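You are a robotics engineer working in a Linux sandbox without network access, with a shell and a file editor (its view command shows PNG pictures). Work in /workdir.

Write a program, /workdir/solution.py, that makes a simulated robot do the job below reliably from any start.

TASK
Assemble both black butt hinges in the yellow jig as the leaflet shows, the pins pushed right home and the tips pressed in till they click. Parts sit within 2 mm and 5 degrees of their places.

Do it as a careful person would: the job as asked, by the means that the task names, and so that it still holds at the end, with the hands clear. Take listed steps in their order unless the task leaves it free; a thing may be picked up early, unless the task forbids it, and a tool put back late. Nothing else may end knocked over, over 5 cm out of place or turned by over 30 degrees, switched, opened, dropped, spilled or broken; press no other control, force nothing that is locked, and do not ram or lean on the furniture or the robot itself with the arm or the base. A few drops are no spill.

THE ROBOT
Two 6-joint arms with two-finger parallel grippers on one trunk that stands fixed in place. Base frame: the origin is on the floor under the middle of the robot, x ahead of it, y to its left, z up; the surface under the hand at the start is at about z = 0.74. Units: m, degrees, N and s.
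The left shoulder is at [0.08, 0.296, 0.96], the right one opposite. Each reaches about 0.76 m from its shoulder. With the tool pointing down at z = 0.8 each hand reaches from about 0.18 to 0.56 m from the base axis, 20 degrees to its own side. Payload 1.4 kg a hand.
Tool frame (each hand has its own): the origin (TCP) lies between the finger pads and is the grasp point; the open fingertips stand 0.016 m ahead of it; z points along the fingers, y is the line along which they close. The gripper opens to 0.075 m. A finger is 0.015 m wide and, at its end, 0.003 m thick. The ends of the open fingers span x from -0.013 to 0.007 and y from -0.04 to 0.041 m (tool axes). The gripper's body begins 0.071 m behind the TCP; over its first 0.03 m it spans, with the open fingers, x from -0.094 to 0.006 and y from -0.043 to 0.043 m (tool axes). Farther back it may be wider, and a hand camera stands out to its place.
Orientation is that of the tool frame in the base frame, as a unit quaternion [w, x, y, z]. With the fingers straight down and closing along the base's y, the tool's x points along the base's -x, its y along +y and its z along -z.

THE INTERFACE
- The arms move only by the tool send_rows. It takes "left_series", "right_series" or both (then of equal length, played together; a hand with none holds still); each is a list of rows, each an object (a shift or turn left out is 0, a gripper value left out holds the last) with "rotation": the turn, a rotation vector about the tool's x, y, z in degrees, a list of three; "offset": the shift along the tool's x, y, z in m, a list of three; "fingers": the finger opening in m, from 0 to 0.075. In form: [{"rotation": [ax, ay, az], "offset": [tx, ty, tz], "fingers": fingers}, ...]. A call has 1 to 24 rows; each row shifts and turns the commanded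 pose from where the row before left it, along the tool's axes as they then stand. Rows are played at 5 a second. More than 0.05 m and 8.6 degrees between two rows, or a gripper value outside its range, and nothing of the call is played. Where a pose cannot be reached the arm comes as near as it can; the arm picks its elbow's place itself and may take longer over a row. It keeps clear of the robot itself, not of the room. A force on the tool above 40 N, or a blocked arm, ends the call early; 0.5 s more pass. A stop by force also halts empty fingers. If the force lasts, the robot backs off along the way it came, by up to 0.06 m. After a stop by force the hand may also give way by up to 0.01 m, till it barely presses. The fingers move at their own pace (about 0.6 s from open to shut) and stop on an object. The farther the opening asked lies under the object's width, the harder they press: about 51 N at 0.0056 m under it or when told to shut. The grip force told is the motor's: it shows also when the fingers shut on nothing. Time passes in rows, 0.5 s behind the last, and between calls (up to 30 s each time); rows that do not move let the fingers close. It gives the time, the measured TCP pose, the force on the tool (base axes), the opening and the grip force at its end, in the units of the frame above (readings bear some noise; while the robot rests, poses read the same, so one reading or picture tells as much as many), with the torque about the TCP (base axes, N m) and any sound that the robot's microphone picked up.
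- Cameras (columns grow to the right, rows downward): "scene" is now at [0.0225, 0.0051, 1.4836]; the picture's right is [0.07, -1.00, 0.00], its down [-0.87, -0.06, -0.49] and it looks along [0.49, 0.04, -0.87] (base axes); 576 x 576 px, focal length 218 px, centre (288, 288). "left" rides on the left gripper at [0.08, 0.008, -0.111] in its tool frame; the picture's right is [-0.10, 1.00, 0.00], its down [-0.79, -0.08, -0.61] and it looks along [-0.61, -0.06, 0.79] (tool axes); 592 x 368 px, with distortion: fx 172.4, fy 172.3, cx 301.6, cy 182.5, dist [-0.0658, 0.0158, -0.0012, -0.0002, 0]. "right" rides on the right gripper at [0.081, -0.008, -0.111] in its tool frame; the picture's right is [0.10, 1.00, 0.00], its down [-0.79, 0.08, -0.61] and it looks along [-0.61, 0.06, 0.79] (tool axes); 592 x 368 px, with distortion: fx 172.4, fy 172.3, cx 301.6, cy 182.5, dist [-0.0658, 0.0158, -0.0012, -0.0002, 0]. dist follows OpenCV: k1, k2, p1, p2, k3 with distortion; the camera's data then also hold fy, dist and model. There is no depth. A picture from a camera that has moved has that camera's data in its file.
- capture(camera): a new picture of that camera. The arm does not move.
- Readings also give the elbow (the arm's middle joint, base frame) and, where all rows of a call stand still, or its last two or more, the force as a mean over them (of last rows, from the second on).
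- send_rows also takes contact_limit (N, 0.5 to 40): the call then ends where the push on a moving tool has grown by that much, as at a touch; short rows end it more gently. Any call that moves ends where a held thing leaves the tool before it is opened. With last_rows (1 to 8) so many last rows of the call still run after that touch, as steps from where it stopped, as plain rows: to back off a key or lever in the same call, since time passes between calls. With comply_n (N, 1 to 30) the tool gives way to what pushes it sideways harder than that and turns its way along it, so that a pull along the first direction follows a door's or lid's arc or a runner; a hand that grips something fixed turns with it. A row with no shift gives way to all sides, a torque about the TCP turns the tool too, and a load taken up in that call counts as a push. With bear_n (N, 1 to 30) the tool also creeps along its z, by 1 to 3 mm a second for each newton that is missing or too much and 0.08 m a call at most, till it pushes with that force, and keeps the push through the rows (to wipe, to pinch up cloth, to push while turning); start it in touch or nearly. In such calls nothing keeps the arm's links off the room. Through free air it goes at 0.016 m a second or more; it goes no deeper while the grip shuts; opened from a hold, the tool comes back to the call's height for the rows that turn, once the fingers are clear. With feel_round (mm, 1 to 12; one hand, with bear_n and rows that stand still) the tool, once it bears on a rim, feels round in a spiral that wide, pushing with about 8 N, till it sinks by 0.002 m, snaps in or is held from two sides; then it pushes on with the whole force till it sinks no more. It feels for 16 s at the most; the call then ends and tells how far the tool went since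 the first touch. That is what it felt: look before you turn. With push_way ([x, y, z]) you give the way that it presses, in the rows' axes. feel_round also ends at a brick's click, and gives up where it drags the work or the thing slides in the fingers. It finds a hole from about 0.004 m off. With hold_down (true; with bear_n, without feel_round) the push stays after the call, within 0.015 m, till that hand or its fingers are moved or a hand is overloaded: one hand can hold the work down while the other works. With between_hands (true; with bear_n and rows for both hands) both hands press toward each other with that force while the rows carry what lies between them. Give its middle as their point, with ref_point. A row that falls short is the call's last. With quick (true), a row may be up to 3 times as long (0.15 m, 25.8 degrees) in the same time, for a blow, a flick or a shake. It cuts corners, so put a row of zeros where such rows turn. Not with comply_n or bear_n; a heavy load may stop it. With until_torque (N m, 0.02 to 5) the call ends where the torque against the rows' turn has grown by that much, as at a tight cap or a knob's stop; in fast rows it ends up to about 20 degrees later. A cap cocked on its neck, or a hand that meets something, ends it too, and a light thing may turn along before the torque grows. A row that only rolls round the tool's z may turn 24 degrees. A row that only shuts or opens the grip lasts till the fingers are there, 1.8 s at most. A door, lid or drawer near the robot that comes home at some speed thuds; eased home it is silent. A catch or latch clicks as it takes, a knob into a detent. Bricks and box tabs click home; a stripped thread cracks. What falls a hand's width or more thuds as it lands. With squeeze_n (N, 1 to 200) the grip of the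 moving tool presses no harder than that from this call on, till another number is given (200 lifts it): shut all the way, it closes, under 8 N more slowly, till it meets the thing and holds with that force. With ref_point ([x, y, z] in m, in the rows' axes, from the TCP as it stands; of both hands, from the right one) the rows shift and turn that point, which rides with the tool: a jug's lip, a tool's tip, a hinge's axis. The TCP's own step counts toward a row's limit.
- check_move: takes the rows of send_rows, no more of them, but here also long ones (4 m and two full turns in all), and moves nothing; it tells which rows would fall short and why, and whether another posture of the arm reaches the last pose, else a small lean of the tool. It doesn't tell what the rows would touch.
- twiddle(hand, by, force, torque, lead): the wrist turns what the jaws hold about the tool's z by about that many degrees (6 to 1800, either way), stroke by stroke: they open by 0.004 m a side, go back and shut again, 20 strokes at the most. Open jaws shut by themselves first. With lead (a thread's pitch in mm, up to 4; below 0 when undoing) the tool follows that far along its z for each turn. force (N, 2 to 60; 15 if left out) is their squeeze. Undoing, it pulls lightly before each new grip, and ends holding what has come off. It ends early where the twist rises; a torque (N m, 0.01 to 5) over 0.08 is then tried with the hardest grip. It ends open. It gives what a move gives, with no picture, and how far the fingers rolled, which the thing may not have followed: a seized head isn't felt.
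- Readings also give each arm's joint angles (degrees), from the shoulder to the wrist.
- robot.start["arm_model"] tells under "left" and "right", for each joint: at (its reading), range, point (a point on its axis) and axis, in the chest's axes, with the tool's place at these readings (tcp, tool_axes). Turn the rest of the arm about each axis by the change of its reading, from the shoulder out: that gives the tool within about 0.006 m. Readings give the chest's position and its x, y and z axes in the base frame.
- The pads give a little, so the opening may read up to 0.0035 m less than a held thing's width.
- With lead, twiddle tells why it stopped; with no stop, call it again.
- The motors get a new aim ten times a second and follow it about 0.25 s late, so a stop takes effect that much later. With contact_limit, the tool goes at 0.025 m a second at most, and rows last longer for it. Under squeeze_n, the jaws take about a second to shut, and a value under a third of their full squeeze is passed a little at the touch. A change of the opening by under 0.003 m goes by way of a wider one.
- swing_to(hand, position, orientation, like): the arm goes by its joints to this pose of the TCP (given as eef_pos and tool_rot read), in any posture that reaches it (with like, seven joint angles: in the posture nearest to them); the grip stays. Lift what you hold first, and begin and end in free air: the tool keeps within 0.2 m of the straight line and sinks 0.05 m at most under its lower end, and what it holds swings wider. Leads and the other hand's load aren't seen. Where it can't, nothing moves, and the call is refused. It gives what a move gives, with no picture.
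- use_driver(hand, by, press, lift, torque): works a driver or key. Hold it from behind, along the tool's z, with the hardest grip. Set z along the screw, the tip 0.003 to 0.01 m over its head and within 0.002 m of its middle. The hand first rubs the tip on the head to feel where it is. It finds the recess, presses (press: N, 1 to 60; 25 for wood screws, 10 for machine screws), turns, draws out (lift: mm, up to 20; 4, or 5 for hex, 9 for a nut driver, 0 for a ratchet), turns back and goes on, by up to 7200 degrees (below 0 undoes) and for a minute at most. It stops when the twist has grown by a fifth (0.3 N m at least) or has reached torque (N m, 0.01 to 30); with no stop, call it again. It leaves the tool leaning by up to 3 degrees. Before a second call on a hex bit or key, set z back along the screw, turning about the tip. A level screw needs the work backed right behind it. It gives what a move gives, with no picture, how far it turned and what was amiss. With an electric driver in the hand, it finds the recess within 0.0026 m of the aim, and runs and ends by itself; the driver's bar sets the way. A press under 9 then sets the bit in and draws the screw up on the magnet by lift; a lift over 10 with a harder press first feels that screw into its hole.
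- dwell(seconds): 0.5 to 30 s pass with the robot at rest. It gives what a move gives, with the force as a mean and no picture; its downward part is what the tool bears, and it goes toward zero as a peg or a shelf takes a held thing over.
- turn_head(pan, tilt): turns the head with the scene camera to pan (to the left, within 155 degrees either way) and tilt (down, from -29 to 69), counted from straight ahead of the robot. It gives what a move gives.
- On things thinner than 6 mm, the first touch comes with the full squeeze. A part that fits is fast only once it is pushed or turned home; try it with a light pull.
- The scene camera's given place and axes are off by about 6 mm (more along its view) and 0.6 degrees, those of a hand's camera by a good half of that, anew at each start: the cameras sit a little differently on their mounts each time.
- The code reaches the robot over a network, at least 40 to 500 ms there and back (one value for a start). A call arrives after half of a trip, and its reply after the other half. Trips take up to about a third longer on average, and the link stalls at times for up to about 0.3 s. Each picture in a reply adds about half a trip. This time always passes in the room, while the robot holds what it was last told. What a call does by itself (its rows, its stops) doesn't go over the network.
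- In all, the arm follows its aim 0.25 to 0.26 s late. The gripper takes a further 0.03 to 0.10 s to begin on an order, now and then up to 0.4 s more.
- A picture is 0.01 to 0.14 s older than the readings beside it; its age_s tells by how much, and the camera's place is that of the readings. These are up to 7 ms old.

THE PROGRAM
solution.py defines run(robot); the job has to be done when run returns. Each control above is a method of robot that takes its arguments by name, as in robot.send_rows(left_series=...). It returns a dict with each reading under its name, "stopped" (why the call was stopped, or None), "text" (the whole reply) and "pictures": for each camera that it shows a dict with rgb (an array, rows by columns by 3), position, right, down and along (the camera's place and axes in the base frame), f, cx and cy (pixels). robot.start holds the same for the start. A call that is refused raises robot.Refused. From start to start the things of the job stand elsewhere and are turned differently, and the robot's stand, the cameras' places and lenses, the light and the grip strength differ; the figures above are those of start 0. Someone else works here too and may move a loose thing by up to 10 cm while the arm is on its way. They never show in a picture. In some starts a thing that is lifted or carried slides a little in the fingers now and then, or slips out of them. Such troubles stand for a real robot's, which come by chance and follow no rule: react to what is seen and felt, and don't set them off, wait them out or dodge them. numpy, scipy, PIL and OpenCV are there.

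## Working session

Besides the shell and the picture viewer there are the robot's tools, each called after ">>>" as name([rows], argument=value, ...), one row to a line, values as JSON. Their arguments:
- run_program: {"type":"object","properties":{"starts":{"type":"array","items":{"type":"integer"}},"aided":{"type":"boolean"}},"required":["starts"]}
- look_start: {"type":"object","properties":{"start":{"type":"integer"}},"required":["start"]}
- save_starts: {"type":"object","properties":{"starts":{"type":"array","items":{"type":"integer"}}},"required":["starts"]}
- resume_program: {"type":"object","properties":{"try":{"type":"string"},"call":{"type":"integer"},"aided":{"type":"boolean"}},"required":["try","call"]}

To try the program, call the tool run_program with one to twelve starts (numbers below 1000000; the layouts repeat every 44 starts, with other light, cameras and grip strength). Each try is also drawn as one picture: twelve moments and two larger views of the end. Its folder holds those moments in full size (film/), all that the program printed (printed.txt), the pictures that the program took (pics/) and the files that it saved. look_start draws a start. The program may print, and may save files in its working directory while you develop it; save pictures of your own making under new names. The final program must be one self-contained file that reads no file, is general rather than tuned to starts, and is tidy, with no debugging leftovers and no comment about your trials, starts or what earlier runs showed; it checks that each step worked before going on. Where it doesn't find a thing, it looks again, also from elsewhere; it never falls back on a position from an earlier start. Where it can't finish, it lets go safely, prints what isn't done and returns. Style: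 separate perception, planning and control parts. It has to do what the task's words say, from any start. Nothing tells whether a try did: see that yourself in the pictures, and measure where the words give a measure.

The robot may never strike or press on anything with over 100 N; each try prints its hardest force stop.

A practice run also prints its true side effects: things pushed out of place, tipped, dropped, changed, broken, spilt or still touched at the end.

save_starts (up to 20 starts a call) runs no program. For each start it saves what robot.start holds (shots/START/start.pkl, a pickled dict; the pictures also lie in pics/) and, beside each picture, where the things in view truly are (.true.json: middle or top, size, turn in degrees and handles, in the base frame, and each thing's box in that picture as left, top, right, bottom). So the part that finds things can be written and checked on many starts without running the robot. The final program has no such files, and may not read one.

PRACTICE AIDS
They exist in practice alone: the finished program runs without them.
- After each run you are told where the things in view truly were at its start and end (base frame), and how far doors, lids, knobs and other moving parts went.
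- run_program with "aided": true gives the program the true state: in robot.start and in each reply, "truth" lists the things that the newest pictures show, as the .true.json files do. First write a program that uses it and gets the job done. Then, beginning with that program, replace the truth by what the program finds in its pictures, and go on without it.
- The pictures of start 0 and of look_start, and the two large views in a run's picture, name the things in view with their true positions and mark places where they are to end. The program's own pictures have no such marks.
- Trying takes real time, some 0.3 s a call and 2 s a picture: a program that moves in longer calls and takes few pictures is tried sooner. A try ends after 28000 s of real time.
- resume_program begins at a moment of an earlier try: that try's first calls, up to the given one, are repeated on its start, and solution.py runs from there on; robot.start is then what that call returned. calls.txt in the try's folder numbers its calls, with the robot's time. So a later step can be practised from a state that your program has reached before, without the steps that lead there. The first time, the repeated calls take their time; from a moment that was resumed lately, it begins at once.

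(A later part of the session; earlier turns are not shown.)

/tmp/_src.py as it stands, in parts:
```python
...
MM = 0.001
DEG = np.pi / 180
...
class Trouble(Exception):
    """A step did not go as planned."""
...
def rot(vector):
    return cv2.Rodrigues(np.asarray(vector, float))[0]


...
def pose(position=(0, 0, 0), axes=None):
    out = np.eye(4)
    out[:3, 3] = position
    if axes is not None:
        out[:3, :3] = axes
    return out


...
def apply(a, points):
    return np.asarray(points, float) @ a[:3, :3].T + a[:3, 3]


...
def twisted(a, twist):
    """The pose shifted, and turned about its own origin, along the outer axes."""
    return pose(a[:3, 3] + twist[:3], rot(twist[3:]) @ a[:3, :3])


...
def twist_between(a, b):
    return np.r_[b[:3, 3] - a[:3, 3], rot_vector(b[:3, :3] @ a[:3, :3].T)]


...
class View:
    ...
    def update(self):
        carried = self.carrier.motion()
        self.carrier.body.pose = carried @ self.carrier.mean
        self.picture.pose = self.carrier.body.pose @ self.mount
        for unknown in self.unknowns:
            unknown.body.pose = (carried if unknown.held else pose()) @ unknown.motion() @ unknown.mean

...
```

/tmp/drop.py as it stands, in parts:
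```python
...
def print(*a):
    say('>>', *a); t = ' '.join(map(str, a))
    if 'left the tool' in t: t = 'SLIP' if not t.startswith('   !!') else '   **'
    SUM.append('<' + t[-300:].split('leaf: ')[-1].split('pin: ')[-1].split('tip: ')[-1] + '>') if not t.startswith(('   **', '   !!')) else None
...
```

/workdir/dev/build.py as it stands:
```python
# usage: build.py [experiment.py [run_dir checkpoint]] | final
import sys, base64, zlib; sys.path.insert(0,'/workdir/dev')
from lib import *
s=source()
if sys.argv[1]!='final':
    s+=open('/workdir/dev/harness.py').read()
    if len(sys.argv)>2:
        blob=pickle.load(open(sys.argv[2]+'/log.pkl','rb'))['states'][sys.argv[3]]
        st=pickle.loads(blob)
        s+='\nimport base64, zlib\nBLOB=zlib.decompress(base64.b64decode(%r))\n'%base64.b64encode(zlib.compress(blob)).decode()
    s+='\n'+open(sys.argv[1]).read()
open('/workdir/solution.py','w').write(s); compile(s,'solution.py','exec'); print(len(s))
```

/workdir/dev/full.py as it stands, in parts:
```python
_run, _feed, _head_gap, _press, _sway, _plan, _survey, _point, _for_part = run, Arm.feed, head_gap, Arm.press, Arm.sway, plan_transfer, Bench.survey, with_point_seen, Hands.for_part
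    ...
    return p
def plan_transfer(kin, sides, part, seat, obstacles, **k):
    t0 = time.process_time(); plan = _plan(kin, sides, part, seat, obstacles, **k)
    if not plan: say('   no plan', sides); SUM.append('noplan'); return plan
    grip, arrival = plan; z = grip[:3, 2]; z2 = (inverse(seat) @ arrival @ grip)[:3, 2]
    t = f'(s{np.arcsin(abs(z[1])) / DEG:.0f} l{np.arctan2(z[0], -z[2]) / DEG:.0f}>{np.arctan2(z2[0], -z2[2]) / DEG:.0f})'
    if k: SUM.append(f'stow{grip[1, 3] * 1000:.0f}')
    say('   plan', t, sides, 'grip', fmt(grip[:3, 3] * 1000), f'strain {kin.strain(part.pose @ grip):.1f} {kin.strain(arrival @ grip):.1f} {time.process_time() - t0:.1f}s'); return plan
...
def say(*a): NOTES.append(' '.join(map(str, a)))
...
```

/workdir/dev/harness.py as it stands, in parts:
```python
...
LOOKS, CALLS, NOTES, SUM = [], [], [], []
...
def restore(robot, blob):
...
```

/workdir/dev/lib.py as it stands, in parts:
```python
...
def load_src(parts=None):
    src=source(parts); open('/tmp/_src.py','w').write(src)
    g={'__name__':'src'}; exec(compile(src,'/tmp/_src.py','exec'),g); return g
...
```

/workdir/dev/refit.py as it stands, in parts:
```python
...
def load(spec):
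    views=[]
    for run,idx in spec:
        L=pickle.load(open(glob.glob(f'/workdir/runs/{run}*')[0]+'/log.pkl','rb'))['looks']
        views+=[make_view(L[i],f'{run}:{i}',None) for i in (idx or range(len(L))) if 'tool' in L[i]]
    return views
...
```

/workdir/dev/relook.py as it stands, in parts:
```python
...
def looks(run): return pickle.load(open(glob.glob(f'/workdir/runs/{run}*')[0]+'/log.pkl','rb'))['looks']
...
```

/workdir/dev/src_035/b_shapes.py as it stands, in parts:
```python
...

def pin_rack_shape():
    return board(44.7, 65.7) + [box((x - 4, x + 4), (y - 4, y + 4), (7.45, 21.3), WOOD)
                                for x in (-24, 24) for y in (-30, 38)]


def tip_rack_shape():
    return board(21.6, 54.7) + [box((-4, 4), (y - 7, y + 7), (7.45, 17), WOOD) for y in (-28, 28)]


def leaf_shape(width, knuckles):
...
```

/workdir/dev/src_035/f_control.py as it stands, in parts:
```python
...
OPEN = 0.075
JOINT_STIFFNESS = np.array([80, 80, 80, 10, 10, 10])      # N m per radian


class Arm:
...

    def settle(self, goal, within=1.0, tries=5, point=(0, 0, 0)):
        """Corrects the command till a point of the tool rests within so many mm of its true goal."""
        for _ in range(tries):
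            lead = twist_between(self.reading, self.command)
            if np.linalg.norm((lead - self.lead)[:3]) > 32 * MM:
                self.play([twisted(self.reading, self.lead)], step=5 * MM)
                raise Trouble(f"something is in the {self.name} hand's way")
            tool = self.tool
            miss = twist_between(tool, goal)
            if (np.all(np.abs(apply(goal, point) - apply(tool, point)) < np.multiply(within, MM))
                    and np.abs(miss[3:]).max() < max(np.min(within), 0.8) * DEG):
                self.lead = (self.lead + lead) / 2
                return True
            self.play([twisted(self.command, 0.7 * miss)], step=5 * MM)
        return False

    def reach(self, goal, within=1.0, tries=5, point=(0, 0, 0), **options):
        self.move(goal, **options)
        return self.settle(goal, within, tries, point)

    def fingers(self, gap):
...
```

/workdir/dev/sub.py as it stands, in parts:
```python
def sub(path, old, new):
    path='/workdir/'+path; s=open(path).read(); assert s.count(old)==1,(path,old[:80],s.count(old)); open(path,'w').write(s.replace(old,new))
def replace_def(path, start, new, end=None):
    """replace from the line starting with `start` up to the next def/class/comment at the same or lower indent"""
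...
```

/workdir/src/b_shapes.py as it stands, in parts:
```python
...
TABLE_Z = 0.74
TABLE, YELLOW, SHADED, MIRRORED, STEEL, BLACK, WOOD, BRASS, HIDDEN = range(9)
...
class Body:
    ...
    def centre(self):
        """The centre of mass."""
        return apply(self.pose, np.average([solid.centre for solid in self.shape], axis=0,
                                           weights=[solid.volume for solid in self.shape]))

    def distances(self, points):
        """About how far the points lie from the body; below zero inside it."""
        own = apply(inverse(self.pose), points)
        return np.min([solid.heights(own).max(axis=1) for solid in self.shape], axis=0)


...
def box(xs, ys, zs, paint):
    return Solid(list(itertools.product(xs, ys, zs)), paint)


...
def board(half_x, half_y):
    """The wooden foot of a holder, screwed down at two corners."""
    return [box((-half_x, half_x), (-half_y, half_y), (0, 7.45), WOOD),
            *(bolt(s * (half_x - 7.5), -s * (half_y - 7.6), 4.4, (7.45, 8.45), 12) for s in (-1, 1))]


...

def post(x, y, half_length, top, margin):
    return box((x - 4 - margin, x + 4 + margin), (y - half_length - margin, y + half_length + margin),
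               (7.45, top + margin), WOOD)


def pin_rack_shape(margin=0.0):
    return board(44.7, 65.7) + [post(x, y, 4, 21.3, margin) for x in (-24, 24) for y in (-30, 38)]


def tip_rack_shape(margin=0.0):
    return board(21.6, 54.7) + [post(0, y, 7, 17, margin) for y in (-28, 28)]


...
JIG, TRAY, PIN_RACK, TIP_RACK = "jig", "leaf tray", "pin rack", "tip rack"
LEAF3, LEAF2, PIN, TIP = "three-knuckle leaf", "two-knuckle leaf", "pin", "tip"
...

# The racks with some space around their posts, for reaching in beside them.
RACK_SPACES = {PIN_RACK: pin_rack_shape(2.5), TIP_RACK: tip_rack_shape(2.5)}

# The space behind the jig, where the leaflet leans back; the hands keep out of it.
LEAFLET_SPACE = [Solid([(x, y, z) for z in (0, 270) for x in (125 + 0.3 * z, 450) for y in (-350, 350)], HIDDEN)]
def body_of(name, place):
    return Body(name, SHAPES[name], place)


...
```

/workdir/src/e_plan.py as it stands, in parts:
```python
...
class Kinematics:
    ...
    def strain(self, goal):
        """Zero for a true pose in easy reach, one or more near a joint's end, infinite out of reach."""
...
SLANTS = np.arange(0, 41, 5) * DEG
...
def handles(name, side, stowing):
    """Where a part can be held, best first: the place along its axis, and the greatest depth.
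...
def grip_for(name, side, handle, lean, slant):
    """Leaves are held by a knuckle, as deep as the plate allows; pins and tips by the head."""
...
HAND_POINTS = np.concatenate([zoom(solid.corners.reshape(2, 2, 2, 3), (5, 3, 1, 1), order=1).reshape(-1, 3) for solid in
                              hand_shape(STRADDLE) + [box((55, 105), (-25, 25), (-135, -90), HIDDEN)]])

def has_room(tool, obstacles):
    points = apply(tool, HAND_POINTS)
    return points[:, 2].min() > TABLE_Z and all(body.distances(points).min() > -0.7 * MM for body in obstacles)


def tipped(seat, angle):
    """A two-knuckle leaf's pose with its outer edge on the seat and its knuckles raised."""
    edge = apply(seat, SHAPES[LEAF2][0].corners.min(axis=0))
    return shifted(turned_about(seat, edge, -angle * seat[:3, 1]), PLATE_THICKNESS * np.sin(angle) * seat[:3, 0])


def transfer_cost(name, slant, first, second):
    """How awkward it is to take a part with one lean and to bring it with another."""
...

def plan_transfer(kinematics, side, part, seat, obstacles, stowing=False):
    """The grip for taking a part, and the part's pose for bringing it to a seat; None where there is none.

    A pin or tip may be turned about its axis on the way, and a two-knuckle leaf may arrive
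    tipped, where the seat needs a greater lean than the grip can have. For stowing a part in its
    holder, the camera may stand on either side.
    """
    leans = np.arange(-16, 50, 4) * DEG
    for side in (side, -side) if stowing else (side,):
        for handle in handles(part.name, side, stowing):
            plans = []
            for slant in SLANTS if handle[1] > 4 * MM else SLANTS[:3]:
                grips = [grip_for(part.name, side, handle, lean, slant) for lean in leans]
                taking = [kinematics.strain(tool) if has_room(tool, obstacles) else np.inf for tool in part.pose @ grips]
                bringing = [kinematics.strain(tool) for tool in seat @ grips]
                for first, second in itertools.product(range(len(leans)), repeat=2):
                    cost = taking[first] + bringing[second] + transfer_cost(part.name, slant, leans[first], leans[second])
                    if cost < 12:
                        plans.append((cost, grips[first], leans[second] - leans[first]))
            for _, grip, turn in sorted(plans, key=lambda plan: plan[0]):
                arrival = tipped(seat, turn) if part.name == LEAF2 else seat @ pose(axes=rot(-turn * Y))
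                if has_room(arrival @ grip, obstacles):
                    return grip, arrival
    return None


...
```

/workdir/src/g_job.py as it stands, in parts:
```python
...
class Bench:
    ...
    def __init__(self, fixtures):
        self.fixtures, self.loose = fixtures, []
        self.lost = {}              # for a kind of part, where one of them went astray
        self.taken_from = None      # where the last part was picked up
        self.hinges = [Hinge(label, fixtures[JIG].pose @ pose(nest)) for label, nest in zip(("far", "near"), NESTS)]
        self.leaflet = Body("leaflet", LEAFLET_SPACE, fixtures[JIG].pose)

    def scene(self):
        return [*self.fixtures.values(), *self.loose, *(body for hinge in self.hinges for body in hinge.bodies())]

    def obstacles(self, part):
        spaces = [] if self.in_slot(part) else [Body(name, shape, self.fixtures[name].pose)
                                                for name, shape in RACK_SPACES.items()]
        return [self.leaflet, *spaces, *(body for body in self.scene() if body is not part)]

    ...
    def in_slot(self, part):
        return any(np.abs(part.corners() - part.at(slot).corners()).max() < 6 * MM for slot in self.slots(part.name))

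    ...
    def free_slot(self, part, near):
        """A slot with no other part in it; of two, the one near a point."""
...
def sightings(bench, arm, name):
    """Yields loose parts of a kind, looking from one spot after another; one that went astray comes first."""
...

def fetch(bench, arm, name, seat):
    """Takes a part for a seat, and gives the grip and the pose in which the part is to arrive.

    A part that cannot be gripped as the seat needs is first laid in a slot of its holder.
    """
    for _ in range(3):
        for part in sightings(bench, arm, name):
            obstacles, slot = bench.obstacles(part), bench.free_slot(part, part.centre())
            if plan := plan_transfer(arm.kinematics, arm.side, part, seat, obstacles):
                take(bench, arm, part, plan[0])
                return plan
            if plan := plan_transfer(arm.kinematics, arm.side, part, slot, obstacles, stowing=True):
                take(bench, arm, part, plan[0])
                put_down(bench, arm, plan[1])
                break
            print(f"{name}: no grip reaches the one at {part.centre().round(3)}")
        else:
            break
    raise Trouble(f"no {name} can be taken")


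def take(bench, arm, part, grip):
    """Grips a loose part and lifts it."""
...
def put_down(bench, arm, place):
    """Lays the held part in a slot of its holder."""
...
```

```bash
cd /workdir && cat dev/drop_tail.py; echo ------; cat dev/harness.py; echo -----; cat dev/sub.py; echo ----; cat dev/y6.py; echo ----; cat dev/y7.py; ls runs | tail -30
```

```text
# ---- recovery experiment: lets a carried part go at a random place of its way, then fetches it again
CYCLES = globals().get('CYCLES', {PIN: 6, TIP: 6})
def truth_at(bench, robot, name, near):
    things = [t for t in robot.truth or [] if name in t['name']]
    jig = bench.fixtures[JIG].pose; true_jig = np.r_[np.round((jig[:2, 3] - (0.45, 0.03)) / 0.05) * 0.05 + (0.45, 0.03), TABLE_Z]
    return [fmt((t['centre'] - true_jig) * 1000, 0) for t in things]
def drop_on_way(bench, arm, goal, share):
    start = arm.tool; goal = raised(arm, goal); tw = twist_between(start, goal); n = max(int(np.linalg.norm(tw[:3]) / 0.025), 4)
    k = int(share * n); rows = []
    end = twisted(arm.reading_at(goal), arm.lead); tw = twist_between(arm.command, end)
    for i in range(min(k + 2, n)):
        following = twisted(arm.command, tw / n); change, arm.command = inverse(arm.command) @ following, following
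        rows.append({"offset": change[:3, 3].tolist(), "rotation": (rot_vector(change[:3, :3]) / DEG).tolist()})
    rows[min(k, len(rows) - 1)]['fingers'] = 0.02
    arm.call("send_rows", **{f"{arm.name}_series": rows})
def drops(robot):
    arms = [Arm(robot, name) for name in ("left", "right")]
    for arm in arms: get_ready(robot, arm)
    bench = find_bench(robot); hands = Hands(bench, *arms)
    rng = np.random.default_rng(int(abs(robot.start['right_eef_pos'][0] * 1e4) + abs(robot.start['left_force'][0] * 10) + SEED))
    for name, cycles in CYCLES.items():
        arm = _for_part(hands, name); hinge = bench.hinges[rng.integers(2)]
        seat = hinge.place @ pose((0, {PIN: -0.05, TIP: 0.05}.get(name, 0), 0)); home = None
        for cycle in range(cycles + 1):
            checkpoint(bench, hands); say(f'=== {name} {cycle} c{robot.n}'); SUM.append('|' + {LEAF3: '3', LEAF2: '2'}.get(name, name[0]))
            for attempt in range(3):
                try:
                    grip, arrival = fetch(bench, arm, name, seat); break
                except Trouble as trouble:
                    print(f'{name}: {trouble}'); free_hand(bench, arm); arm.error.distrust()
                    if 'can be taken' in str(trouble): break
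            if not arm.held: SUM.append('FAIL'); break
            line = LOOKS[-1]['line']
            if home is None: home = arm.held.at(arm.tool @ arm.hold).pose; slot = bench.free_slot(arm.held, bench.taken_from); first = bench.taken_from
            else:
                jig = bench.fixtures[JIG].pose[:3, 3]; SUM.append(fmt((bench.taken_from - jig) * 1000, 0).replace(' ', ','))
                other = [b for b in bench.slots(name) if not np.allclose(b, slot)][0]
                if np.linalg.norm(arm.held.at(other).centre() - bench.taken_from) < 0.006: SUM.append('OTHER-FAIL'); free_hand(bench, arm); break
                if 'err[' in line:
                    e = np.array(line.split('err[')[1].split(']')[0].split(), float); tilt = int(line.split('tilt')[1].split()[0])
                    mine = np.degrees(np.arccos(arm.held.pose[2, 1] if name not in LEAVES else 0))
                    if abs(e[2]) > 2.5 or name not in LEAVES and abs(abs(tilt - 90) - abs(mine - 90)) > 3: SUM.append(f'BADHOLD z{e[2]:.0f} t{tilt}/{mine:.0f}')
            try:
                rolls = [0] if name in LEAVES else np.arange(-40, 41, 8) * DEG
                back = easiest(arm.kinematics, [(r * r, slot @ pose(axes=rot(r * Y)) @ inverse(arm.hold)) for r in rolls]) @ arm.hold
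                if cycle == cycles: put_down(bench, arm, back); break
                travel(arm, shifted(back, 0.03 * Z) @ inverse(arm.hold))
                short = {PIN: -0.055 * Y, TIP: 0.02 * Y}.get(name, 0 * Y)
                share = rng.uniform(*SHARES); SUM.append(f'@{share:.1f}')
                drop_on_way(bench, arm, shifted(arrival, short) @ inverse(arm.hold), share)
                arm.gap = 0
            except Trouble as trouble:
                print(f'{name}: {trouble}')
            free_hand(bench, arm)
SEED = globals().get('SEED', 1); SHARES = globals().get('SHARES', (0.0, 0.7))
@guarded
def _go(robot):
    drops(robot)
def run(robot):
    _go(robot); open('notes.txt', 'w').write('\n'.join(NOTES) + '\n'); _print(' '.join(s for s in SUM if s != 'stray' and not s.startswith('slid')).replace('no grip reaches the one at', 'nogrip'), f'calls={len(CALLS)}')
------


# ---------------------------------------------------------------- dev harness
import pickle, time, traceback
LOOKS, CALLS, NOTES, SUM = [], [], [], []
U = np.array([1000] * 3 + [1 / DEG] * 3)
np.set_printoptions(suppress=True, linewidth=200)
def say(*a):
    print(*a)
def fmt(v, n=1):
    return '[' + ' '.join(f'{x:.{n}f}' for x in np.ravel(v)) + ']'
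class Spy:
    def __init__(s, robot):
        s.r = robot; s.start = robot.start; s.Refused = robot.Refused; s.n = 0; s.shot = None; s.t = 0; s.truth = None
    def __getattr__(s, name):
        def f(**k):
            r = getattr(s.r, name)(**k); s.n += 1; s.t = r.get('t', s.t)
            if name == 'capture': s.shot = r['pictures'][k['camera']]; s.truth = r.get('truth')
            CALLS.append((s.n, name, k, {a: b for a, b in r.items() if a != 'pictures'}))
            if r.get('stopped'): print(f'   !! call {s.n} stopped: {r["stopped"]}')
            for key in r:
                if 'sound' in key or 'heard' in key: print(f'   ** call {s.n} {key}: {r[key]}')
            return r
        return f
def truth_of(bench, robot, b):
    """true middle minus believed middle, both from the jig"""
    things = [t for t in robot.truth or [] if b.name in t['name']]
    if not things: return ''
    jig = bench.fixtures[JIG].pose; true_jig = np.r_[np.round((jig[:2, 3] - (0.45, 0.03)) / 0.05) * 0.05 + (0.45, 0.03), TABLE_Z]
    own = np.array({LEAF3: (19.6, 0, 0), LEAF2: (-14.6, 0, 0), PIN: (0, 38, 0), TIP: (0, 5, 0)}[b.name]) * MM
    mine = apply(inverse(jig) @ b.pose, own) + true_jig
    t = min(things, key=lambda t: np.linalg.norm(t['centre'] - mine))
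    return f" TRUE{fmt((t['centre'] - true_jig) * 1000, 0)} err{fmt((mine - t['centre']) * 1000)} tilt{t['tilt']} z{t['foot_top_z']}"
_look = Bench.look
def look(self, arm, spot, unknowns=(), **k):
    unknowns = list(unknowns); tool0 = arm.tool; hold0 = arm.hold; t0 = time.process_time()
    cov = arm.error.predict(arm.angles, arm.travel)[1]
    before = [u.body.pose for u in unknowns]
    scene0 = [(b.name, b.pose) for b in self.scene()]
    rec = dict(arm=arm.name, tool0=tool0, cov=cov, mount=arm.mount, gap=arm.gap, reading=arm.reading, command=arm.command, angles=arm.angles, travel=arm.travel,
               scene0=scene0, held=arm.held and (arm.held.name, hold0), unknowns=[(u.body.name, u.mean, u.root, u.pivot) for u in unknowns],
               where=[f.name for f in traceback.extract_stack(limit=3)[:2] if f.name != 'sight'][-1], nloose=len(self.loose), force=arm.force, spot=spot, firm=k.get('firm', False))
    LOOKS.append(rec)
    try:
        view = _look(self, arm, spot, unknowns, **k)
    finally:
        rec['shot'] = arm.robot.shot; rec['call'] = arm.robot.n
    rec['tool'] = view.carrier.body.pose; rec['scene'] = [(b.name, b.pose) for b in view.scene[:-1]]
    rec['fitted'] = [(b.name, b.pose) for b in view.outlines]; rec['post'] = view.covariance
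    s = f'L{len(LOOKS)-1} c{arm.robot.n} {rec["where"]} {arm.name[0]} surprise{fmt(twist_between(tool0, rec["tool"]) * U)} sup ' + ' '.join(f'{view.support(b):.2f}/{o.weight.sum():.0f}' for b, o in view.outlines.items())
    for u, p in zip(unknowns, before): s += f' moved{fmt(twist_between(p, u.body.pose) * U)}'
    if arm.held:
        d = twist_between(rec['tool'] @ hold0, arm.held.pose) * U; s += f' slid{fmt(d)}'
        if np.linalg.norm(d[:3]) > 2 or np.abs(d[3:]).max() > 3: SUM.append(f'slid{np.linalg.norm(d[:3]):.0f}mm{np.linalg.norm(d[3:]):.0f}d@L{len(LOOKS)-1}')
    jig = self.fixtures[JIG].pose
    for b in [u.body for u in unknowns] + ([arm.held] if arm.held else []):
        own = inverse(jig) @ b.pose
        if np.abs(own[:2, 3]).max() < 0.17:
            nest = NESTS[np.argmin(np.abs(NESTS[:, 0] - own[0, 3]))]
            s += f' injig{fmt(twist_between(pose(nest), own) * U)}'
    rec['truth'] = arm.robot.truth
    for b in ([arm.held] if arm.held else []) + [u.body for u in unknowns]:
        s += truth_of(self, arm.robot, b)
    rec['line'] = s; say(s + f' {time.process_time() - t0:.1f}s')
    return view
Bench.look = look
def state_of(bench, hands):
    arms = [hands.left, hands.right]
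    return dict(fixtures={n: b.pose for n, b in bench.fixtures.items()}, loose=[(b.name, b.pose) for b in bench.loose], lost=bench.lost, taken=bench.taken_from,
                hinges=[({n: b.pose for n, b in h.parts.items()}, h.checked) for h in bench.hinges], busy=hands.busy and arms.index(hands.busy),
                arms=[dict(kin=a.kinematics.__dict__, err={k: v for k, v in a.error.__dict__.items() if k != 'kinematics'}, held=a.held and (a.held.name, a.held.pose),
                           rest={k: v for k, v in a.__dict__.items() if k not in ('robot', 'kinematics', 'error', 'held', 'reply')}) for a in arms])
STATES = {}
def checkpoint(bench, hands):
    n = hands.left.robot.n; STATES[str(n)] = pickle.dumps(state_of(bench, hands))
def restore(robot, blob):
    st = pickle.loads(blob); bench = Bench({n: body_of(n, p) for n, p in st['fixtures'].items()})
    bench.loose = [body_of(*b) for b in st['loose']]; bench.lost = st['lost']; bench.taken_from = st.get('taken'); arms = []
    for h, (parts, checked) in zip(bench.hinges, st['hinges']): h.parts = {n: body_of(n, p) for n, p in parts.items()}; h.checked = checked
    for d in st['arms']:
        a = Arm.__new__(Arm); a.__dict__.update(d['rest']); a.robot = robot; a.__dict__.setdefault('lead', np.zeros(6))
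        a.kinematics = Kinematics.__new__(Kinematics); a.kinematics.__dict__.update(d['kin'])
        a.error = ArmError(a.kinematics); a.error.__dict__.update(d['err']); a.held = d['held'] and body_of(*d['held']); arms.append(a)
    hands = Hands(bench, *arms); hands.busy = None if st['busy'] is None else arms[st['busy']]
    return bench, hands
def guarded(body):
    def run(robot):
        try:
            body(Spy(robot))
        except Exception:
            print(traceback.format_exc()[-1200:])
        finally:
            pickle.dump(dict(looks=LOOKS, calls=CALLS, states=STATES, notes=NOTES), open('log.pkl', 'wb'))
    return run
-----
def sub(path, old, new):
    path='/workdir/'+path; s=open(path).read(); assert s.count(old)==1,(path,old[:80],s.count(old)); open(path,'w').write(s.replace(old,new))
def replace_def(path, start, new, end=None):
    """replace from the line starting with `start` up to the next def/class/comment at the same or lower indent"""
    path='/workdir/'+path; L=open(path).read().split('\n')
    i=[k for k,l in enumerate(L) if l.startswith(start)]; assert len(i)==1,(start,i); i=i[0]
    ind=len(start)-len(start.lstrip()); j=i+1
    while j<len(L) and (not L[j].strip() or len(L[j])-len(L[j].lstrip())>ind): j+=1
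    while not L[j-1].strip(): j-=1
    if not new.strip():
        while j<len(L) and not L[j].strip(): j+=1
        L[i:j]=[]
    else: L[i:j]=new.strip('\n').split('\n')
    open(path,'w').write('\n'.join(L))
----
import sys; sys.path.insert(0,'/workdir/dev')
from lib import *
g=load_src(); exec(open('/workdir/dev/harness.py').read(),g); globals().update(g)
def case(run,name,near):
    log=pickle.load(open(f'/workdir/runs/{run}/log.pkl','rb'))
    bench,hands=restore(None,list(log['states'].values())[-1]); arm=hands.right if name==PIN else hands.left
    for r in log['looks']:
        ps=[p for n,p in r['scene0'] if n==name and np.linalg.norm(body_of(n,p).centre()*1000-near)<5]
        if ps: break
    else: print(run,'none'); return
    bench.loose=[body_of(n,p) for n,p in r['scene0'] if n==name]; part=[b for b in bench.loose if b.pose is ps[0]][0]
    for stow in (False,True):
        t0=time.time(); seat=bench.free_slot(part,part.centre()) if stow else bench.hinges[1].place@pose((0,0.05*(1 if name==TIP else -1),0))
        plan=plan_transfer(arm.kinematics,arm.side,part,seat,bench.obstacles(part),stowing=stow)
        z=plan and plan[0][:3,2]
        print(run,name,stow,plan and (fmt(plan[0][:3,3]*1000),f's{np.arcsin(z[1])/DEG:.0f} l{np.arctan2(z[0],-z[2])/DEG:.0f}'),f'{time.time()-t0:.1f}s')
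        if plan: break
case('037_start510',TIP,(470,204.5,746)); case('037_start519',TIP,(376.5,29,746)); case('037_start521',TIP,(322.5,271,746)); case('037_start520',TIP,(332,140,755))
case('037_start521',PIN,(422,-236,752)); case('037_start518',PIN,(371,-242,751)); case('036_start2093',PIN,(569,-339,751))
----
import sys; sys.path.insert(0,'/workdir/dev')
from lib import *
g=load_src(); exec(open('/workdir/dev/harness.py').read(),g); globals().update(g)
def probe(log,li):
    r=log['looks'][li]; arm=r['arm']; corr=r['tool']@inverse(r['reading']); scene=[body_of(*b) for b in r['scene']]
    cs=[]
    for c in log['calls'][r['call']:]:
        if c[1]=='capture': break
        cs.append(c)
    c=max(cs,key=lambda c:np.linalg.norm(c[3][arm+'_force'])); q=c[3][arm+'_tool_rot']
    t=corr@pose(c[3][arm+'_eef_pos'],Rotation.from_quat([*q[1:],q[0]]).as_matrix()); pts=apply(t,HAND_POINTS)
    out=[f'table {(pts[:,2].min()-TABLE_Z)*1000:.1f}']
    for b in scene:
        d=b.distances(pts)
        if d.min()<0.005: out.append(f'{b.name} {d.min()*1000:.1f} at {fmt(apply(inverse(b.pose),pts[d.argmin()])*1000,0)} hand{fmt(HAND_POINTS[d.argmin()]*1000,0)}')
    L=r['line']; print('   ',L.split()[0],'err'+L.split('err')[-1][:16] if 'err' in L else '','F',[int(np.linalg.norm(c[3][arm+'_force'])) for c in cs][:9],fmt(c[3][arm+'_force'],0),*out)
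for d in sorted(glob.glob(f'/workdir/runs/{sys.argv[1]}_*')):
    log=pickle.load(open(d+'/log.pkl','rb')); N=log['notes']; last=None
    for i,l in enumerate(N):
        if l.startswith('>> ') and not l.startswith(('>>    ','>> putting','>> letting')) and any(k in l for k in ("hand's way",'passed its limit','did not close')):
            li=int([x for x in N[:i] if x.startswith('L')][-1].split()[0][1:]); plan=[x for x in N[:i] if ' plan (' in x][-1]
            see=[x for x in N[:i] if ' see ' in x and 'False' in x][-1]
            key=see.split('TRUE')[-1][:4]
            if key==last: continue
            last=key; print(d[-3:],l[3:40],'|',see[7:62],plan[8:50]); probe(log,li)
036_start504
036_start505
036_start506
036_start507
036_start508
036_start509
037_start510
037_start511
037_start512
037_start513
037_start514
037_start515
037_start516
037_start517
037_start518
037_start519
037_start520
037_start521
038_start510
038_start516
038_start518
038_start519
038_start520
038_start521
038_start522
038_start523
038_start524
038_start525
038_start526
038_start527
```

```bash
cd /workdir && cp -r src dev/src_038 && python3 dev/build.py final && cat > /tmp/fz.py <<'E'
import sys; sys.path.insert(0,'/workdir/dev')
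from lib import *
for d in sorted(glob.glob('/workdir/runs/035_*')+glob.glob('/workdir/runs/036_*')):
    log=pickle.load(open(d+'/log.pkl','rb')); looks={r['call']:r['where'] for r in log['looks']}; where=''; out={}
    for c in log['calls']:
        where=looks.get(c[0],where)
        if c[1]!='send_rows': continue
        side='left' if 'left_series' in c[2] else 'right'
        f=c[3][side+'_force'][2]; out[where]=max(out.get(where,-9),f)
    print(d[-8:],' '.join(f'{k[:7]}:{v:.0f}' for k,v in out.items() if v>5))
E
python3 /tmp/fz.py; python3 dev/y7.py 038
```

```text
94930
510 pin: something is in the right hand's | pin [533.0 -245.6 751.2] yaw -1.4 tilt 7.2 False  TRUE[ (s30 l8>-0) -1 grip [-1.5 25.3 10.7] strai
    L9 err[1.2 -0.2 -0.9]  F [4, 6, 9, 12, 13, 15, 2, 1, 1] [-6 -6 13] table 7.4 pin rack 0.3 at [-44 60 8] hand[6 11 16]
510 tip: something is in the left hand's  | tip [438.5 222.3 754.8] yaw -2.6 tilt 0.0 False  TRUE[- (s30 l0>0) 1 grip [0.0 13.7 12.3] strain 0
    L62 err[-1.1 1.3 -0.2]  F [6, 9, 15, 18, 20, 1, 1, 0, 2] [-2 9 18] table 17.2 tip rack 0.2 at [-0 -33 17] hand[6 -14 16] tip 4.2 at [-9 14 4] hand[2 -11 16]
518 tip: the left arm stopped in row 1 (l | tip [310.9 225.8 746.4] yaw -0.3 tilt 0.0 False  TRUE[- (s30 l0>0) 1 grip [0.0 13.7 12.3] strain 0
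    L45 err[-1.1 2.1 -0.6]  F [11, 21, 28, 34, 39, 0, 1, 1, 2] [-5 14 36] table 5.6 leaf tray 1.4 at [-86 -99 8] hand[6 14 13] tip rack 3.6 at [25 -38 11] hand[6 -15 10] tip 3.2 at [-10 12 1] hand[2 -11 16]
518 tip: the left arm stopped in row 1 (l | tip [320.7 221.0 746.4] yaw -4.2 tilt 0.0 False  TRUE[- (s0 l16>0) 1 grip [-3.7 7.3 13.0] strain 0
    L64 err[0.1 2.6 -0.6] t F [8, 6, 7, 10, 14, 16, 18, 1, 1] [-8 -2 16] table 1.6 leaf tray 0.9 at [-81 -119 8] hand[-4 11 16] tip 4.6 at [-10 3 -4] hand[-4 -11 16]
518 tip: the left arm stopped in row 1 (l | tip [320.4 221.2 746.4] yaw -8.2 tilt 0.0 False  TRUE[- (s0 l16>0) 1 grip [-3.7 7.3 13.0] strain 0
    L69 err[0.3 2.9 0.4] ti F [5, 4, 8, 10, 16, 15, 16, 3, 7] [-8 -1 14] table 1.1 leaf tray 0.4 at [-82 -119 8] hand[-4 11 16] tip 4.3 at [11 3 2] hand[-4 11 16]
518 tip: the left arm stopped in row 1 (l | tip [320.5 220.9 746.4] yaw -10.5 tilt 0.0 False  TRUE[ (s0 l16>0) 1 grip [-3.7 7.3 13.0] strain 0
    L74 err[-0.8 2.9 0.4] t F [9, 10, 13, 15, 18, 21, 24, 0, 0] [-10 -2 23] table 1.4 leaf tray 0.8 at [-83 -119 8] hand[-4 11 16] tip 3.8 at [10 4 2] hand[-4 11 16]
519 pin: the right arm stopped in row 2 ( | pin [345.8 -314.3 750.8] yaw -0.9 tilt 7.9 False  TRUE[ (s25 l16>-0) -1 grip [-3.4 -11.0 12.0] str
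    L8 err[-0.3 6.7 -1.4]  F [15, 25, 32, 1, 3, 2, 1, 0, 2] [-14 -2 29] table 16.2 pin rack 2.1 at [-30 43 23] hand[6 -14 16] pin 4.9 at [7 -14 9] hand[4 -11 16]
519 tip: the left arm stopped in row 3 (l | tip [291.8 153.0 746.4] yaw -13.5 tilt 0.0 False  TRUE[ (s10 l16>0) 1 grip [-3.9 7.1 13.7] strain 
    L25 err[0.2 -5.2 -0.6]  F [0, 0, 2, 0, 2] [-2 1 -0] table 112.5
521 pin: the fingers did not close on the | pin [372.3 -185.1 751.3] yaw -3.0 tilt 6.5 False  TRUE[ (s30 l12>0) -1 grip [-2.2 25.3 10.6] strai
    L40 err[-0.5 2.4 -0.7]  F [5, 11, 13, 14, 18, 20, 21, 22, 24] [-9 -5 22] table 3.2 pin rack 0.8 at [-28 63 8] hand[6 -11 16]
521 tip: something is in the left hand's  | tip [288.6 275.2 754.8] yaw -3.8 tilt 0.0 False  TRUE[- (s30 l-8>0) 1 grip [1.1 16.6 7.7] strain 0
    L115 err[3.5 1.3 0.8] ti F [8, 16, 21, 27, 32, 34, 6, 6, 1] [1 9 33] table 10.7 tip rack 1.4 at [0 -36 17] hand[6 -14 13] tip 3.5 at [10 13 -1] hand[-0 11 16]
522 pin: something is in the right hand's | pin [569.0 -316.7 750.9] yaw 2.0 tilt 6.9 False  TRUE[1 (s25 l4>20) -1 grip [-0.9 -11.0 12.5] stra
    L20 err[-1.6 3.6 -1.5]  F [6, 7, 9, 12, 2, 1, 1, 6, 4] [-6 -1 11] table 22.8 pin rack 3.2 at [20 44 25] hand[6 -11 16] pin -2.4 at [0 84 0] hand[6 -14 16]
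524 tip: the fingers did not close on the | tip [370.5 50.3 753.8] yaw -2.6 tilt 0.0 False  TRUE[-7 (s30 l12>12) 1 grip [-1.6 16.6 7.6] strain
    L62 err[1.9 -0.8 -0.2]  F [6, 2, 6, 5, 9, 12, 11, 15, 13] [-8 6 11] table 2.8 leaf tray 0.5 at [-64 -124 8] hand[6 11 16] tip 3.4 at [10 9 2] hand[-5 11 13]Traceback (most recent call last):
  File "/tmp/fz.py", line 4, in <module>
    log=pickle.load(open(d+'/log.pkl','rb')); looks={r['call']:r['where'] for r in log['looks']}; where=''; out={}
                    ~~~~^^^^^^^^^^^^^^^^^^^
FileNotFoundError: [Errno 2] No such file or directory: '/workdir/runs/035_start2012/log.pkl'
```

```bash
cd /workdir && sed -i "s#for d in sorted(glob.glob('/workdir/runs/035_\*')+glob.glob('/workdir/runs/036_\*')):#for d in [os.path.dirname(p) for p in sorted(glob.glob('/workdir/runs/03[56]_*/log.pkl'))]:#; 1s/^/import os; /" /tmp/fz.py && python3 /tmp/fz.py; df -h /workdir | tail -1
```

```text
tart2093 take:7
start403 approac:8 grip_an:5
start500 approac:6
start501 
start502 
start503 grip_an:6
start504 approac:10 grip_an:5
start505 
start506 approac:9
start507 approac:7
start508 approac:8
start509 approac:6 grip_an:5
/dev/vda        252G  5.5G   76G   7% /
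```

```bash
cd /workdir && cat > /tmp/e1.py <<'E'
import sys; sys.path.insert(0,'/workdir/dev')
from sub import *
# shapes: plain racks again
replace_def('src/b_shapes.py','def post(','')
replace_def('src/b_shapes.py','def pin_rack_shape(','''
def pin_rack_shape():
    return board(44.7, 65.7) + [box((x - 4, x + 4), (y - 4, y + 4), (7.45, 21.3), WOOD)
                                for x in (-24, 24) for y in (-30, 38)]
''')
replace_def('src/b_shapes.py','def tip_rack_shape(','''
def tip_rack_shape():
    return board(21.6, 54.7) + [box((-4, 4), (y - 7, y + 7), (7.45, 17), WOOD) for y in (-28, 28)]
''')
sub('src/b_shapes.py','''# The racks with some space around their posts, for reaching in beside them.
RACK_SPACES = {PIN_RACK: pin_rack_shape(2.5), TIP_RACK: tip_rack_shape(2.5)}

''','')
replace_def('src/e_plan.py','def has_room(','''
def has_room(tool, obstacles, play=0.0):
    """Whether the hand is clear of all; with play, also where it is that far off to any side, and a little low."""
    points = apply(tool, HAND_POINTS)
    if play:
        points = np.concatenate([points + (x, y, -1.2 * MM) for x, y in itertools.product((-play, play), repeat=2)])
    return points[:, 2].min() > TABLE_Z and all(body.distances(points).min() > -0.7 * MM for body in obstacles)


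def alike(a, b):
    return np.linalg.norm(twist_between(a, b) / np.repeat([10 * MM, 11 * DEG], 3)) < 1
''')
replace_def('src/e_plan.py','def plan_transfer(','''
def plan_transfer(kinematics, side, part, seat, obstacles, play, shunned, stowing):
    """The grip for taking a part, and the part's pose for bringing it to a seat; None where there is none.

    The taking pose has that much play, and is unlike the shunned ones. A pin or tip may be turned
    about its axis on the way, and a two-knuckle leaf may arrive tipped, where the seat needs a greater
    lean than the grip can have. For stowing a part in its holder, the camera may stand on either side.
    """
    def fit_to_take(tool):
        return not any(alike(tool, other) for other in shunned) and has_room(tool, obstacles, play)

    leans = np.arange(-16, 50, 4) * DEG
    for side in (side, -side) if stowing else (side,):
        for handle in handles(part.name, side, stowing):
            plans = []
            for slant in SLANTS if handle[1] > 4 * MM else SLANTS[:3]:
                grips = [grip_for(part.name, side, handle, lean, slant) for lean in leans]
                taking = [kinematics.strain(tool) if fit_to_take(tool) else np.inf for tool in part.pose @ grips]
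                if min(taking) == np.inf:
                    continue
                bringing = [kinematics.strain(tool) for tool in seat @ grips]
                for first, second in itertools.product(range(len(leans)), repeat=2):
                    cost = taking[first] + bringing[second] + transfer_cost(part.name, slant, *leans[[first, second]])
                    if cost < 12:
                        plans.append((cost, grips[first], leans[second] - leans[first]))
            for _, grip, turn in sorted(plans, key=lambda plan: plan[0]):
                arrival = tipped(seat, turn) if part.name == LEAF2 else seat @ pose(axes=rot(-turn * Y))
                if has_room(arrival @ grip, obstacles):
                    return grip, arrival
    return None
''')
replace_def('src/f_control.py','    def settle(','''
    def settle(self, goal, within=1.0, tries=5, point=(0, 0, 0)):
        """Corrects the command till a point of the tool rests within so many mm of its true goal.

        Where the hand comes to bear on something, the push is taken back.
        """
        for _ in range(tries):
            lead, tool = twist_between(self.reading, self.command), self.tool
            miss = twist_between(tool, goal)
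            if self.force[2] > BEARING or np.linalg.norm((lead - self.lead)[:3]) > 32 * MM:
                self.play([twisted(self.reading, self.lead)], step=5 * MM)
                if np.linalg.norm(miss[:3]) > 2.5 * MM:
                    raise Trouble(f"something is in the {self.name} hand's way")
                return
            if (np.all(np.abs(apply(goal, point) - apply(tool, point)) < np.multiply(within, MM))
                    and np.abs(miss[3:]).max() < max(np.min(within), 0.8) * DEG):
                self.lead = (self.lead + lead) / 2
                return
            self.play([twisted(self.command, 0.7 * miss)], step=5 * MM)
''')
sub('src/f_control.py','        return self.settle(goal, within, tries, point)','        self.settle(goal, within, tries, point)')
sub('src/f_control.py','''JOINT_STIFFNESS = np.array([80, 80, 80, 10, 10, 10])      # N m per radian
''','''JOINT_STIFFNESS = np.array([80, 80, 80, 10, 10, 10])      # N m per radian
BEARING = 11                                              # N upward: more than the joints' friction shows
''')
replace_def('src/g_job.py','    def obstacles(','''
    def obstacles(self, part):
        return [self.leaflet, *(body for body in self.scene() if body is not part)]
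''')
sub('src/g_job.py','''        self.taken_from = None      # where the last part was picked up
''','''        self.taken_from = None      # where the last part was picked up
        self.missed = []            # the tool poses from which a stray part could not be taken
''')
replace_def('src/g_job.py','def fetch(','''
def choose_transfer(bench, arm, part, seat):
    """A part's grip, its arrival, and whether it has to be stowed in its holder first; None where no grip reaches it.

    A stray part is reached for with all the room that there is, and not twice in the same way.
    """
    plays, shunned = ([0], []) if bench.in_slot(part) else ([3 * MM, 1.2 * MM, 0], bench.missed)
    for play, stowing in itertools.product(plays, (False, True)):
        place = bench.free_slot(part, part.centre()) if stowing else seat
        if plan := plan_transfer(arm.kinematics, arm.side, part, place, bench.obstacles(part), play, shunned, stowing):
            return *plan, stowing
    print(f"{part.name}: no grip reaches the one at {part.centre().round(3)}")
    shunned.clear()
    return None


def fetch(bench, arm, name, seat):
    """Takes a part for a seat, and gives the grip and the pose in which the part is to arrive."""
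    for _ in range(3):
        for part in sightings(bench, arm, name):
            if choice := choose_transfer(bench, arm, part, seat):
                break
        else:
            break
        grip, arrival, stowing = choice
        bench.missed.append(part.pose @ grip)
        take(bench, arm, part, grip)
        bench.missed.clear()
        if not stowing:
            return grip, arrival
        put_down(bench, arm, arrival)
    raise Trouble(f"no {name} can be taken")
''')
sub('dev/full.py','''def plan_transfer(kin, sides, part, seat, obstacles, **k):
    t0 = time.process_time(); plan = _plan(kin, sides, part, seat, obstacles, **k)
    if not plan: say('   no plan', sides); SUM.append('noplan'); return plan''','''def plan_transfer(kin, sides, part, seat, obstacles, play, shunned, k):
    t0 = time.process_time(); plan = _plan(kin, sides, part, seat, obstacles, play, shunned, k)
    if not plan: say('   no plan', sides, play, k, f'{time.process_time() - t0:.1f}s'); return plan
    if play != 0.003 and 'stray' in SUM[-3:]: SUM.append(f'play{play * 1000:.0f}')''')
E
python3 /tmp/e1.py && grep -n "settle(\|\.reach(" src/*.py | grep -v "^src/g_job.py:[0-9]*:\s*arm\.\(reach\|settle\)" ; grep -n "alike" src/*.py
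cat > dev/y6.py <<'E'
import sys; sys.path.insert(0,'/workdir/dev')
from lib import *
g=load_src(); exec(open('/workdir/dev/harness.py').read(),g); globals().update(g)
_p=g['plan_transfer']; last=[None]
def pt(*a): last[0]=a[5]; return _p(*a)
g['plan_transfer']=pt
def case(run,name,near):
    log=pickle.load(open(f'/workdir/runs/{run}/log.pkl','rb'))
    bench,hands=restore(None,list(log['states'].values())[-1]); arm=hands.right if name==PIN else hands.left
    for r in log['looks']:
        ps=[p for n,p in r['scene0'] if n==name and np.linalg.norm(body_of(n,p).centre()*1000-near)<5]
        if ps: break
    else: print(run,'none'); return
    bench.loose=[body_of(n,p) for n,p in r['scene0'] if n==name]; part=[b for b in bench.loose if b.pose is ps[0]][0]
    seat=bench.hinges[1].place@pose((0,0.05*(1 if name==TIP else -1),0)); out=[]
    for k in range(3):
        t0=time.time(); plan=choose_transfer(bench,arm,part,seat)
        if not plan: break
        z=plan[0][:3,2]; out.append(f'{"stow" if plan[2] else "go"} p{last[0]*1000:.0f} y{plan[0][1,3]*1000:.0f} s{np.arcsin(z[1])/DEG:.0f} l{np.arctan2(z[0],-z[2])/DEG:.0f} {time.time()-t0:.1f}s')
        bench.missed.append(part.pose@plan[0])
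    print(run,name,' | '.join(out))
case('037_start510',TIP,(470,204.5,746)); case('037_start519',TIP,(376.5,29,746)); case('037_start521',TIP,(322.5,271,746)); case('037_start520',TIP,(332,140,755))
case('037_start521',PIN,(422,-236,752)); case('037_start518',PIN,(371,-242,751)); case('036_start2093',PIN,(569,-339,751))
case('038_start510',PIN,(533,-245.6,751)); case('038_start510',TIP,(438.5,222.3,754.8)); case('038_start518',TIP,(310.9,225.8,746.4)); case('038_start518',TIP,(320.7,221,746.4)); case('038_start519',PIN,(345.8,-314.3,750.8))
case('038_start521',PIN,(372.3,-185.1,751.3)); case('038_start521',TIP,(288.6,275.2,754.8)); case('038_start522',PIN,(569,-316.7,750.9)); case('038_start524',TIP,(370.5,50.3,753.8))
E
python3 dev/y6.py
```

```text
src/f_control.py:97:    def settle(self, goal, within=1.0, tries=5, point=(0, 0, 0)):
src/f_control.py:118:        self.settle(goal, within, tries, point)
src/d_fit.py:350:        alike = np.isin(paints, (HIDDEN, BLACK) if paint == BLACK else (HIDDEN, YELLOW, BRASS))
src/d_fit.py:351:        self.open = ~binary_dilation(alike, np.ones((3, 3)))
src/e_plan.py:175:def alike(a, b):
src/e_plan.py:204:        return not any(alike(tool, other) for other in shunned) and has_room(tool, obstacles, play)
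037_start510 tip stow p3 y5 s-10 l12 0.8s | stow p3 y2 s0 l16 0.5s | stow p3 y9 s10 l12 1.0s
037_start519 none
037_start521 tip stow p3 y2 s0 l12 0.9s | stow p3 y5 s-10 l16 0.7s | stow p3 y9 s10 l12 1.1s
037_start520 tip go p3 y14 s-30 l0 2.7s | go p3 y14 s-30 l-12 3.2s | go p3 y12 s-20 l8 2.5s
pin: no grip reaches the one at [ 0.422 -0.236  0.752]
037_start521 pin stow p0 y-7 s10 l-16 39.3s | stow p0 y60 s10 l-4 36.7s
037_start518 pin stow p3 y44 s10 l0 7.6s | stow p3 y44 s10 l-12 7.6s | stow p3 y44 s10 l12 7.5s
036_start2093 pin stow p3 y44 s10 l8 11.8s | stow p3 y44 s0 l0 7.7s | stow p3 y60 s10 l8 8.9s
038_start510 pin stow p3 y44 s10 l0 9.4s | stow p3 y44 s10 l12 10.7s | stow p3 y44 s0 l-8 11.2s
038_start510 tip go p3 y14 s-30 l0 4.4s | go p3 y14 s-30 l-12 5.7s | go p3 y12 s-15 l0 4.2s
038_start518 tip stow p3 y7 s-10 l4 1.2s | stow p3 y2 s0 l0 0.7s | stow p3 y2 s0 l12 0.6s
038_start518 tip stow p3 y5 s-10 l12 1.0s | stow p3 y2 s0 l16 0.7s | stow p3 y9 s10 l12 1.9s
038_start519 pin go p3 y-11 s25 l20 3.9s | go p3 y-12 s30 l32 3.1s | stow p3 y27 s15 l0 7.4s
038_start521 pin stow p3 y27 s15 l16 9.7s | stow p3 y29 s10 l4 12.0s | stow p3 y29 s10 l28 9.4s
038_start521 tip go p3 y14 s-30 l-4 6.5s | go p3 y12 s-20 l-12 3.4s | go p3 y15 s-40 l-12 3.6s
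038_start522 pin stow p3 y26 s20 l8 10.2s | stow p3 y28 s5 l8 9.7s | stow p3 y25 s35 l8 7.6s
038_start524 tip go p3 y14 s-30 l0 2.6s | go p3 y12 s-15 l0 2.3s | go p3 y11 s0 l0 1.8s
```

```bash
cd /workdir && sed -i 's/^def alike(a, b):/def resembles(a, b):/; s/not any(alike(tool, other)/not any(resembles(tool, other)/' src/e_plan.py && cat dev/full.py dev/drop_tail.py > /tmp/drop.py && python3 dev/build.py /tmp/drop.py
```

```text
110609
```

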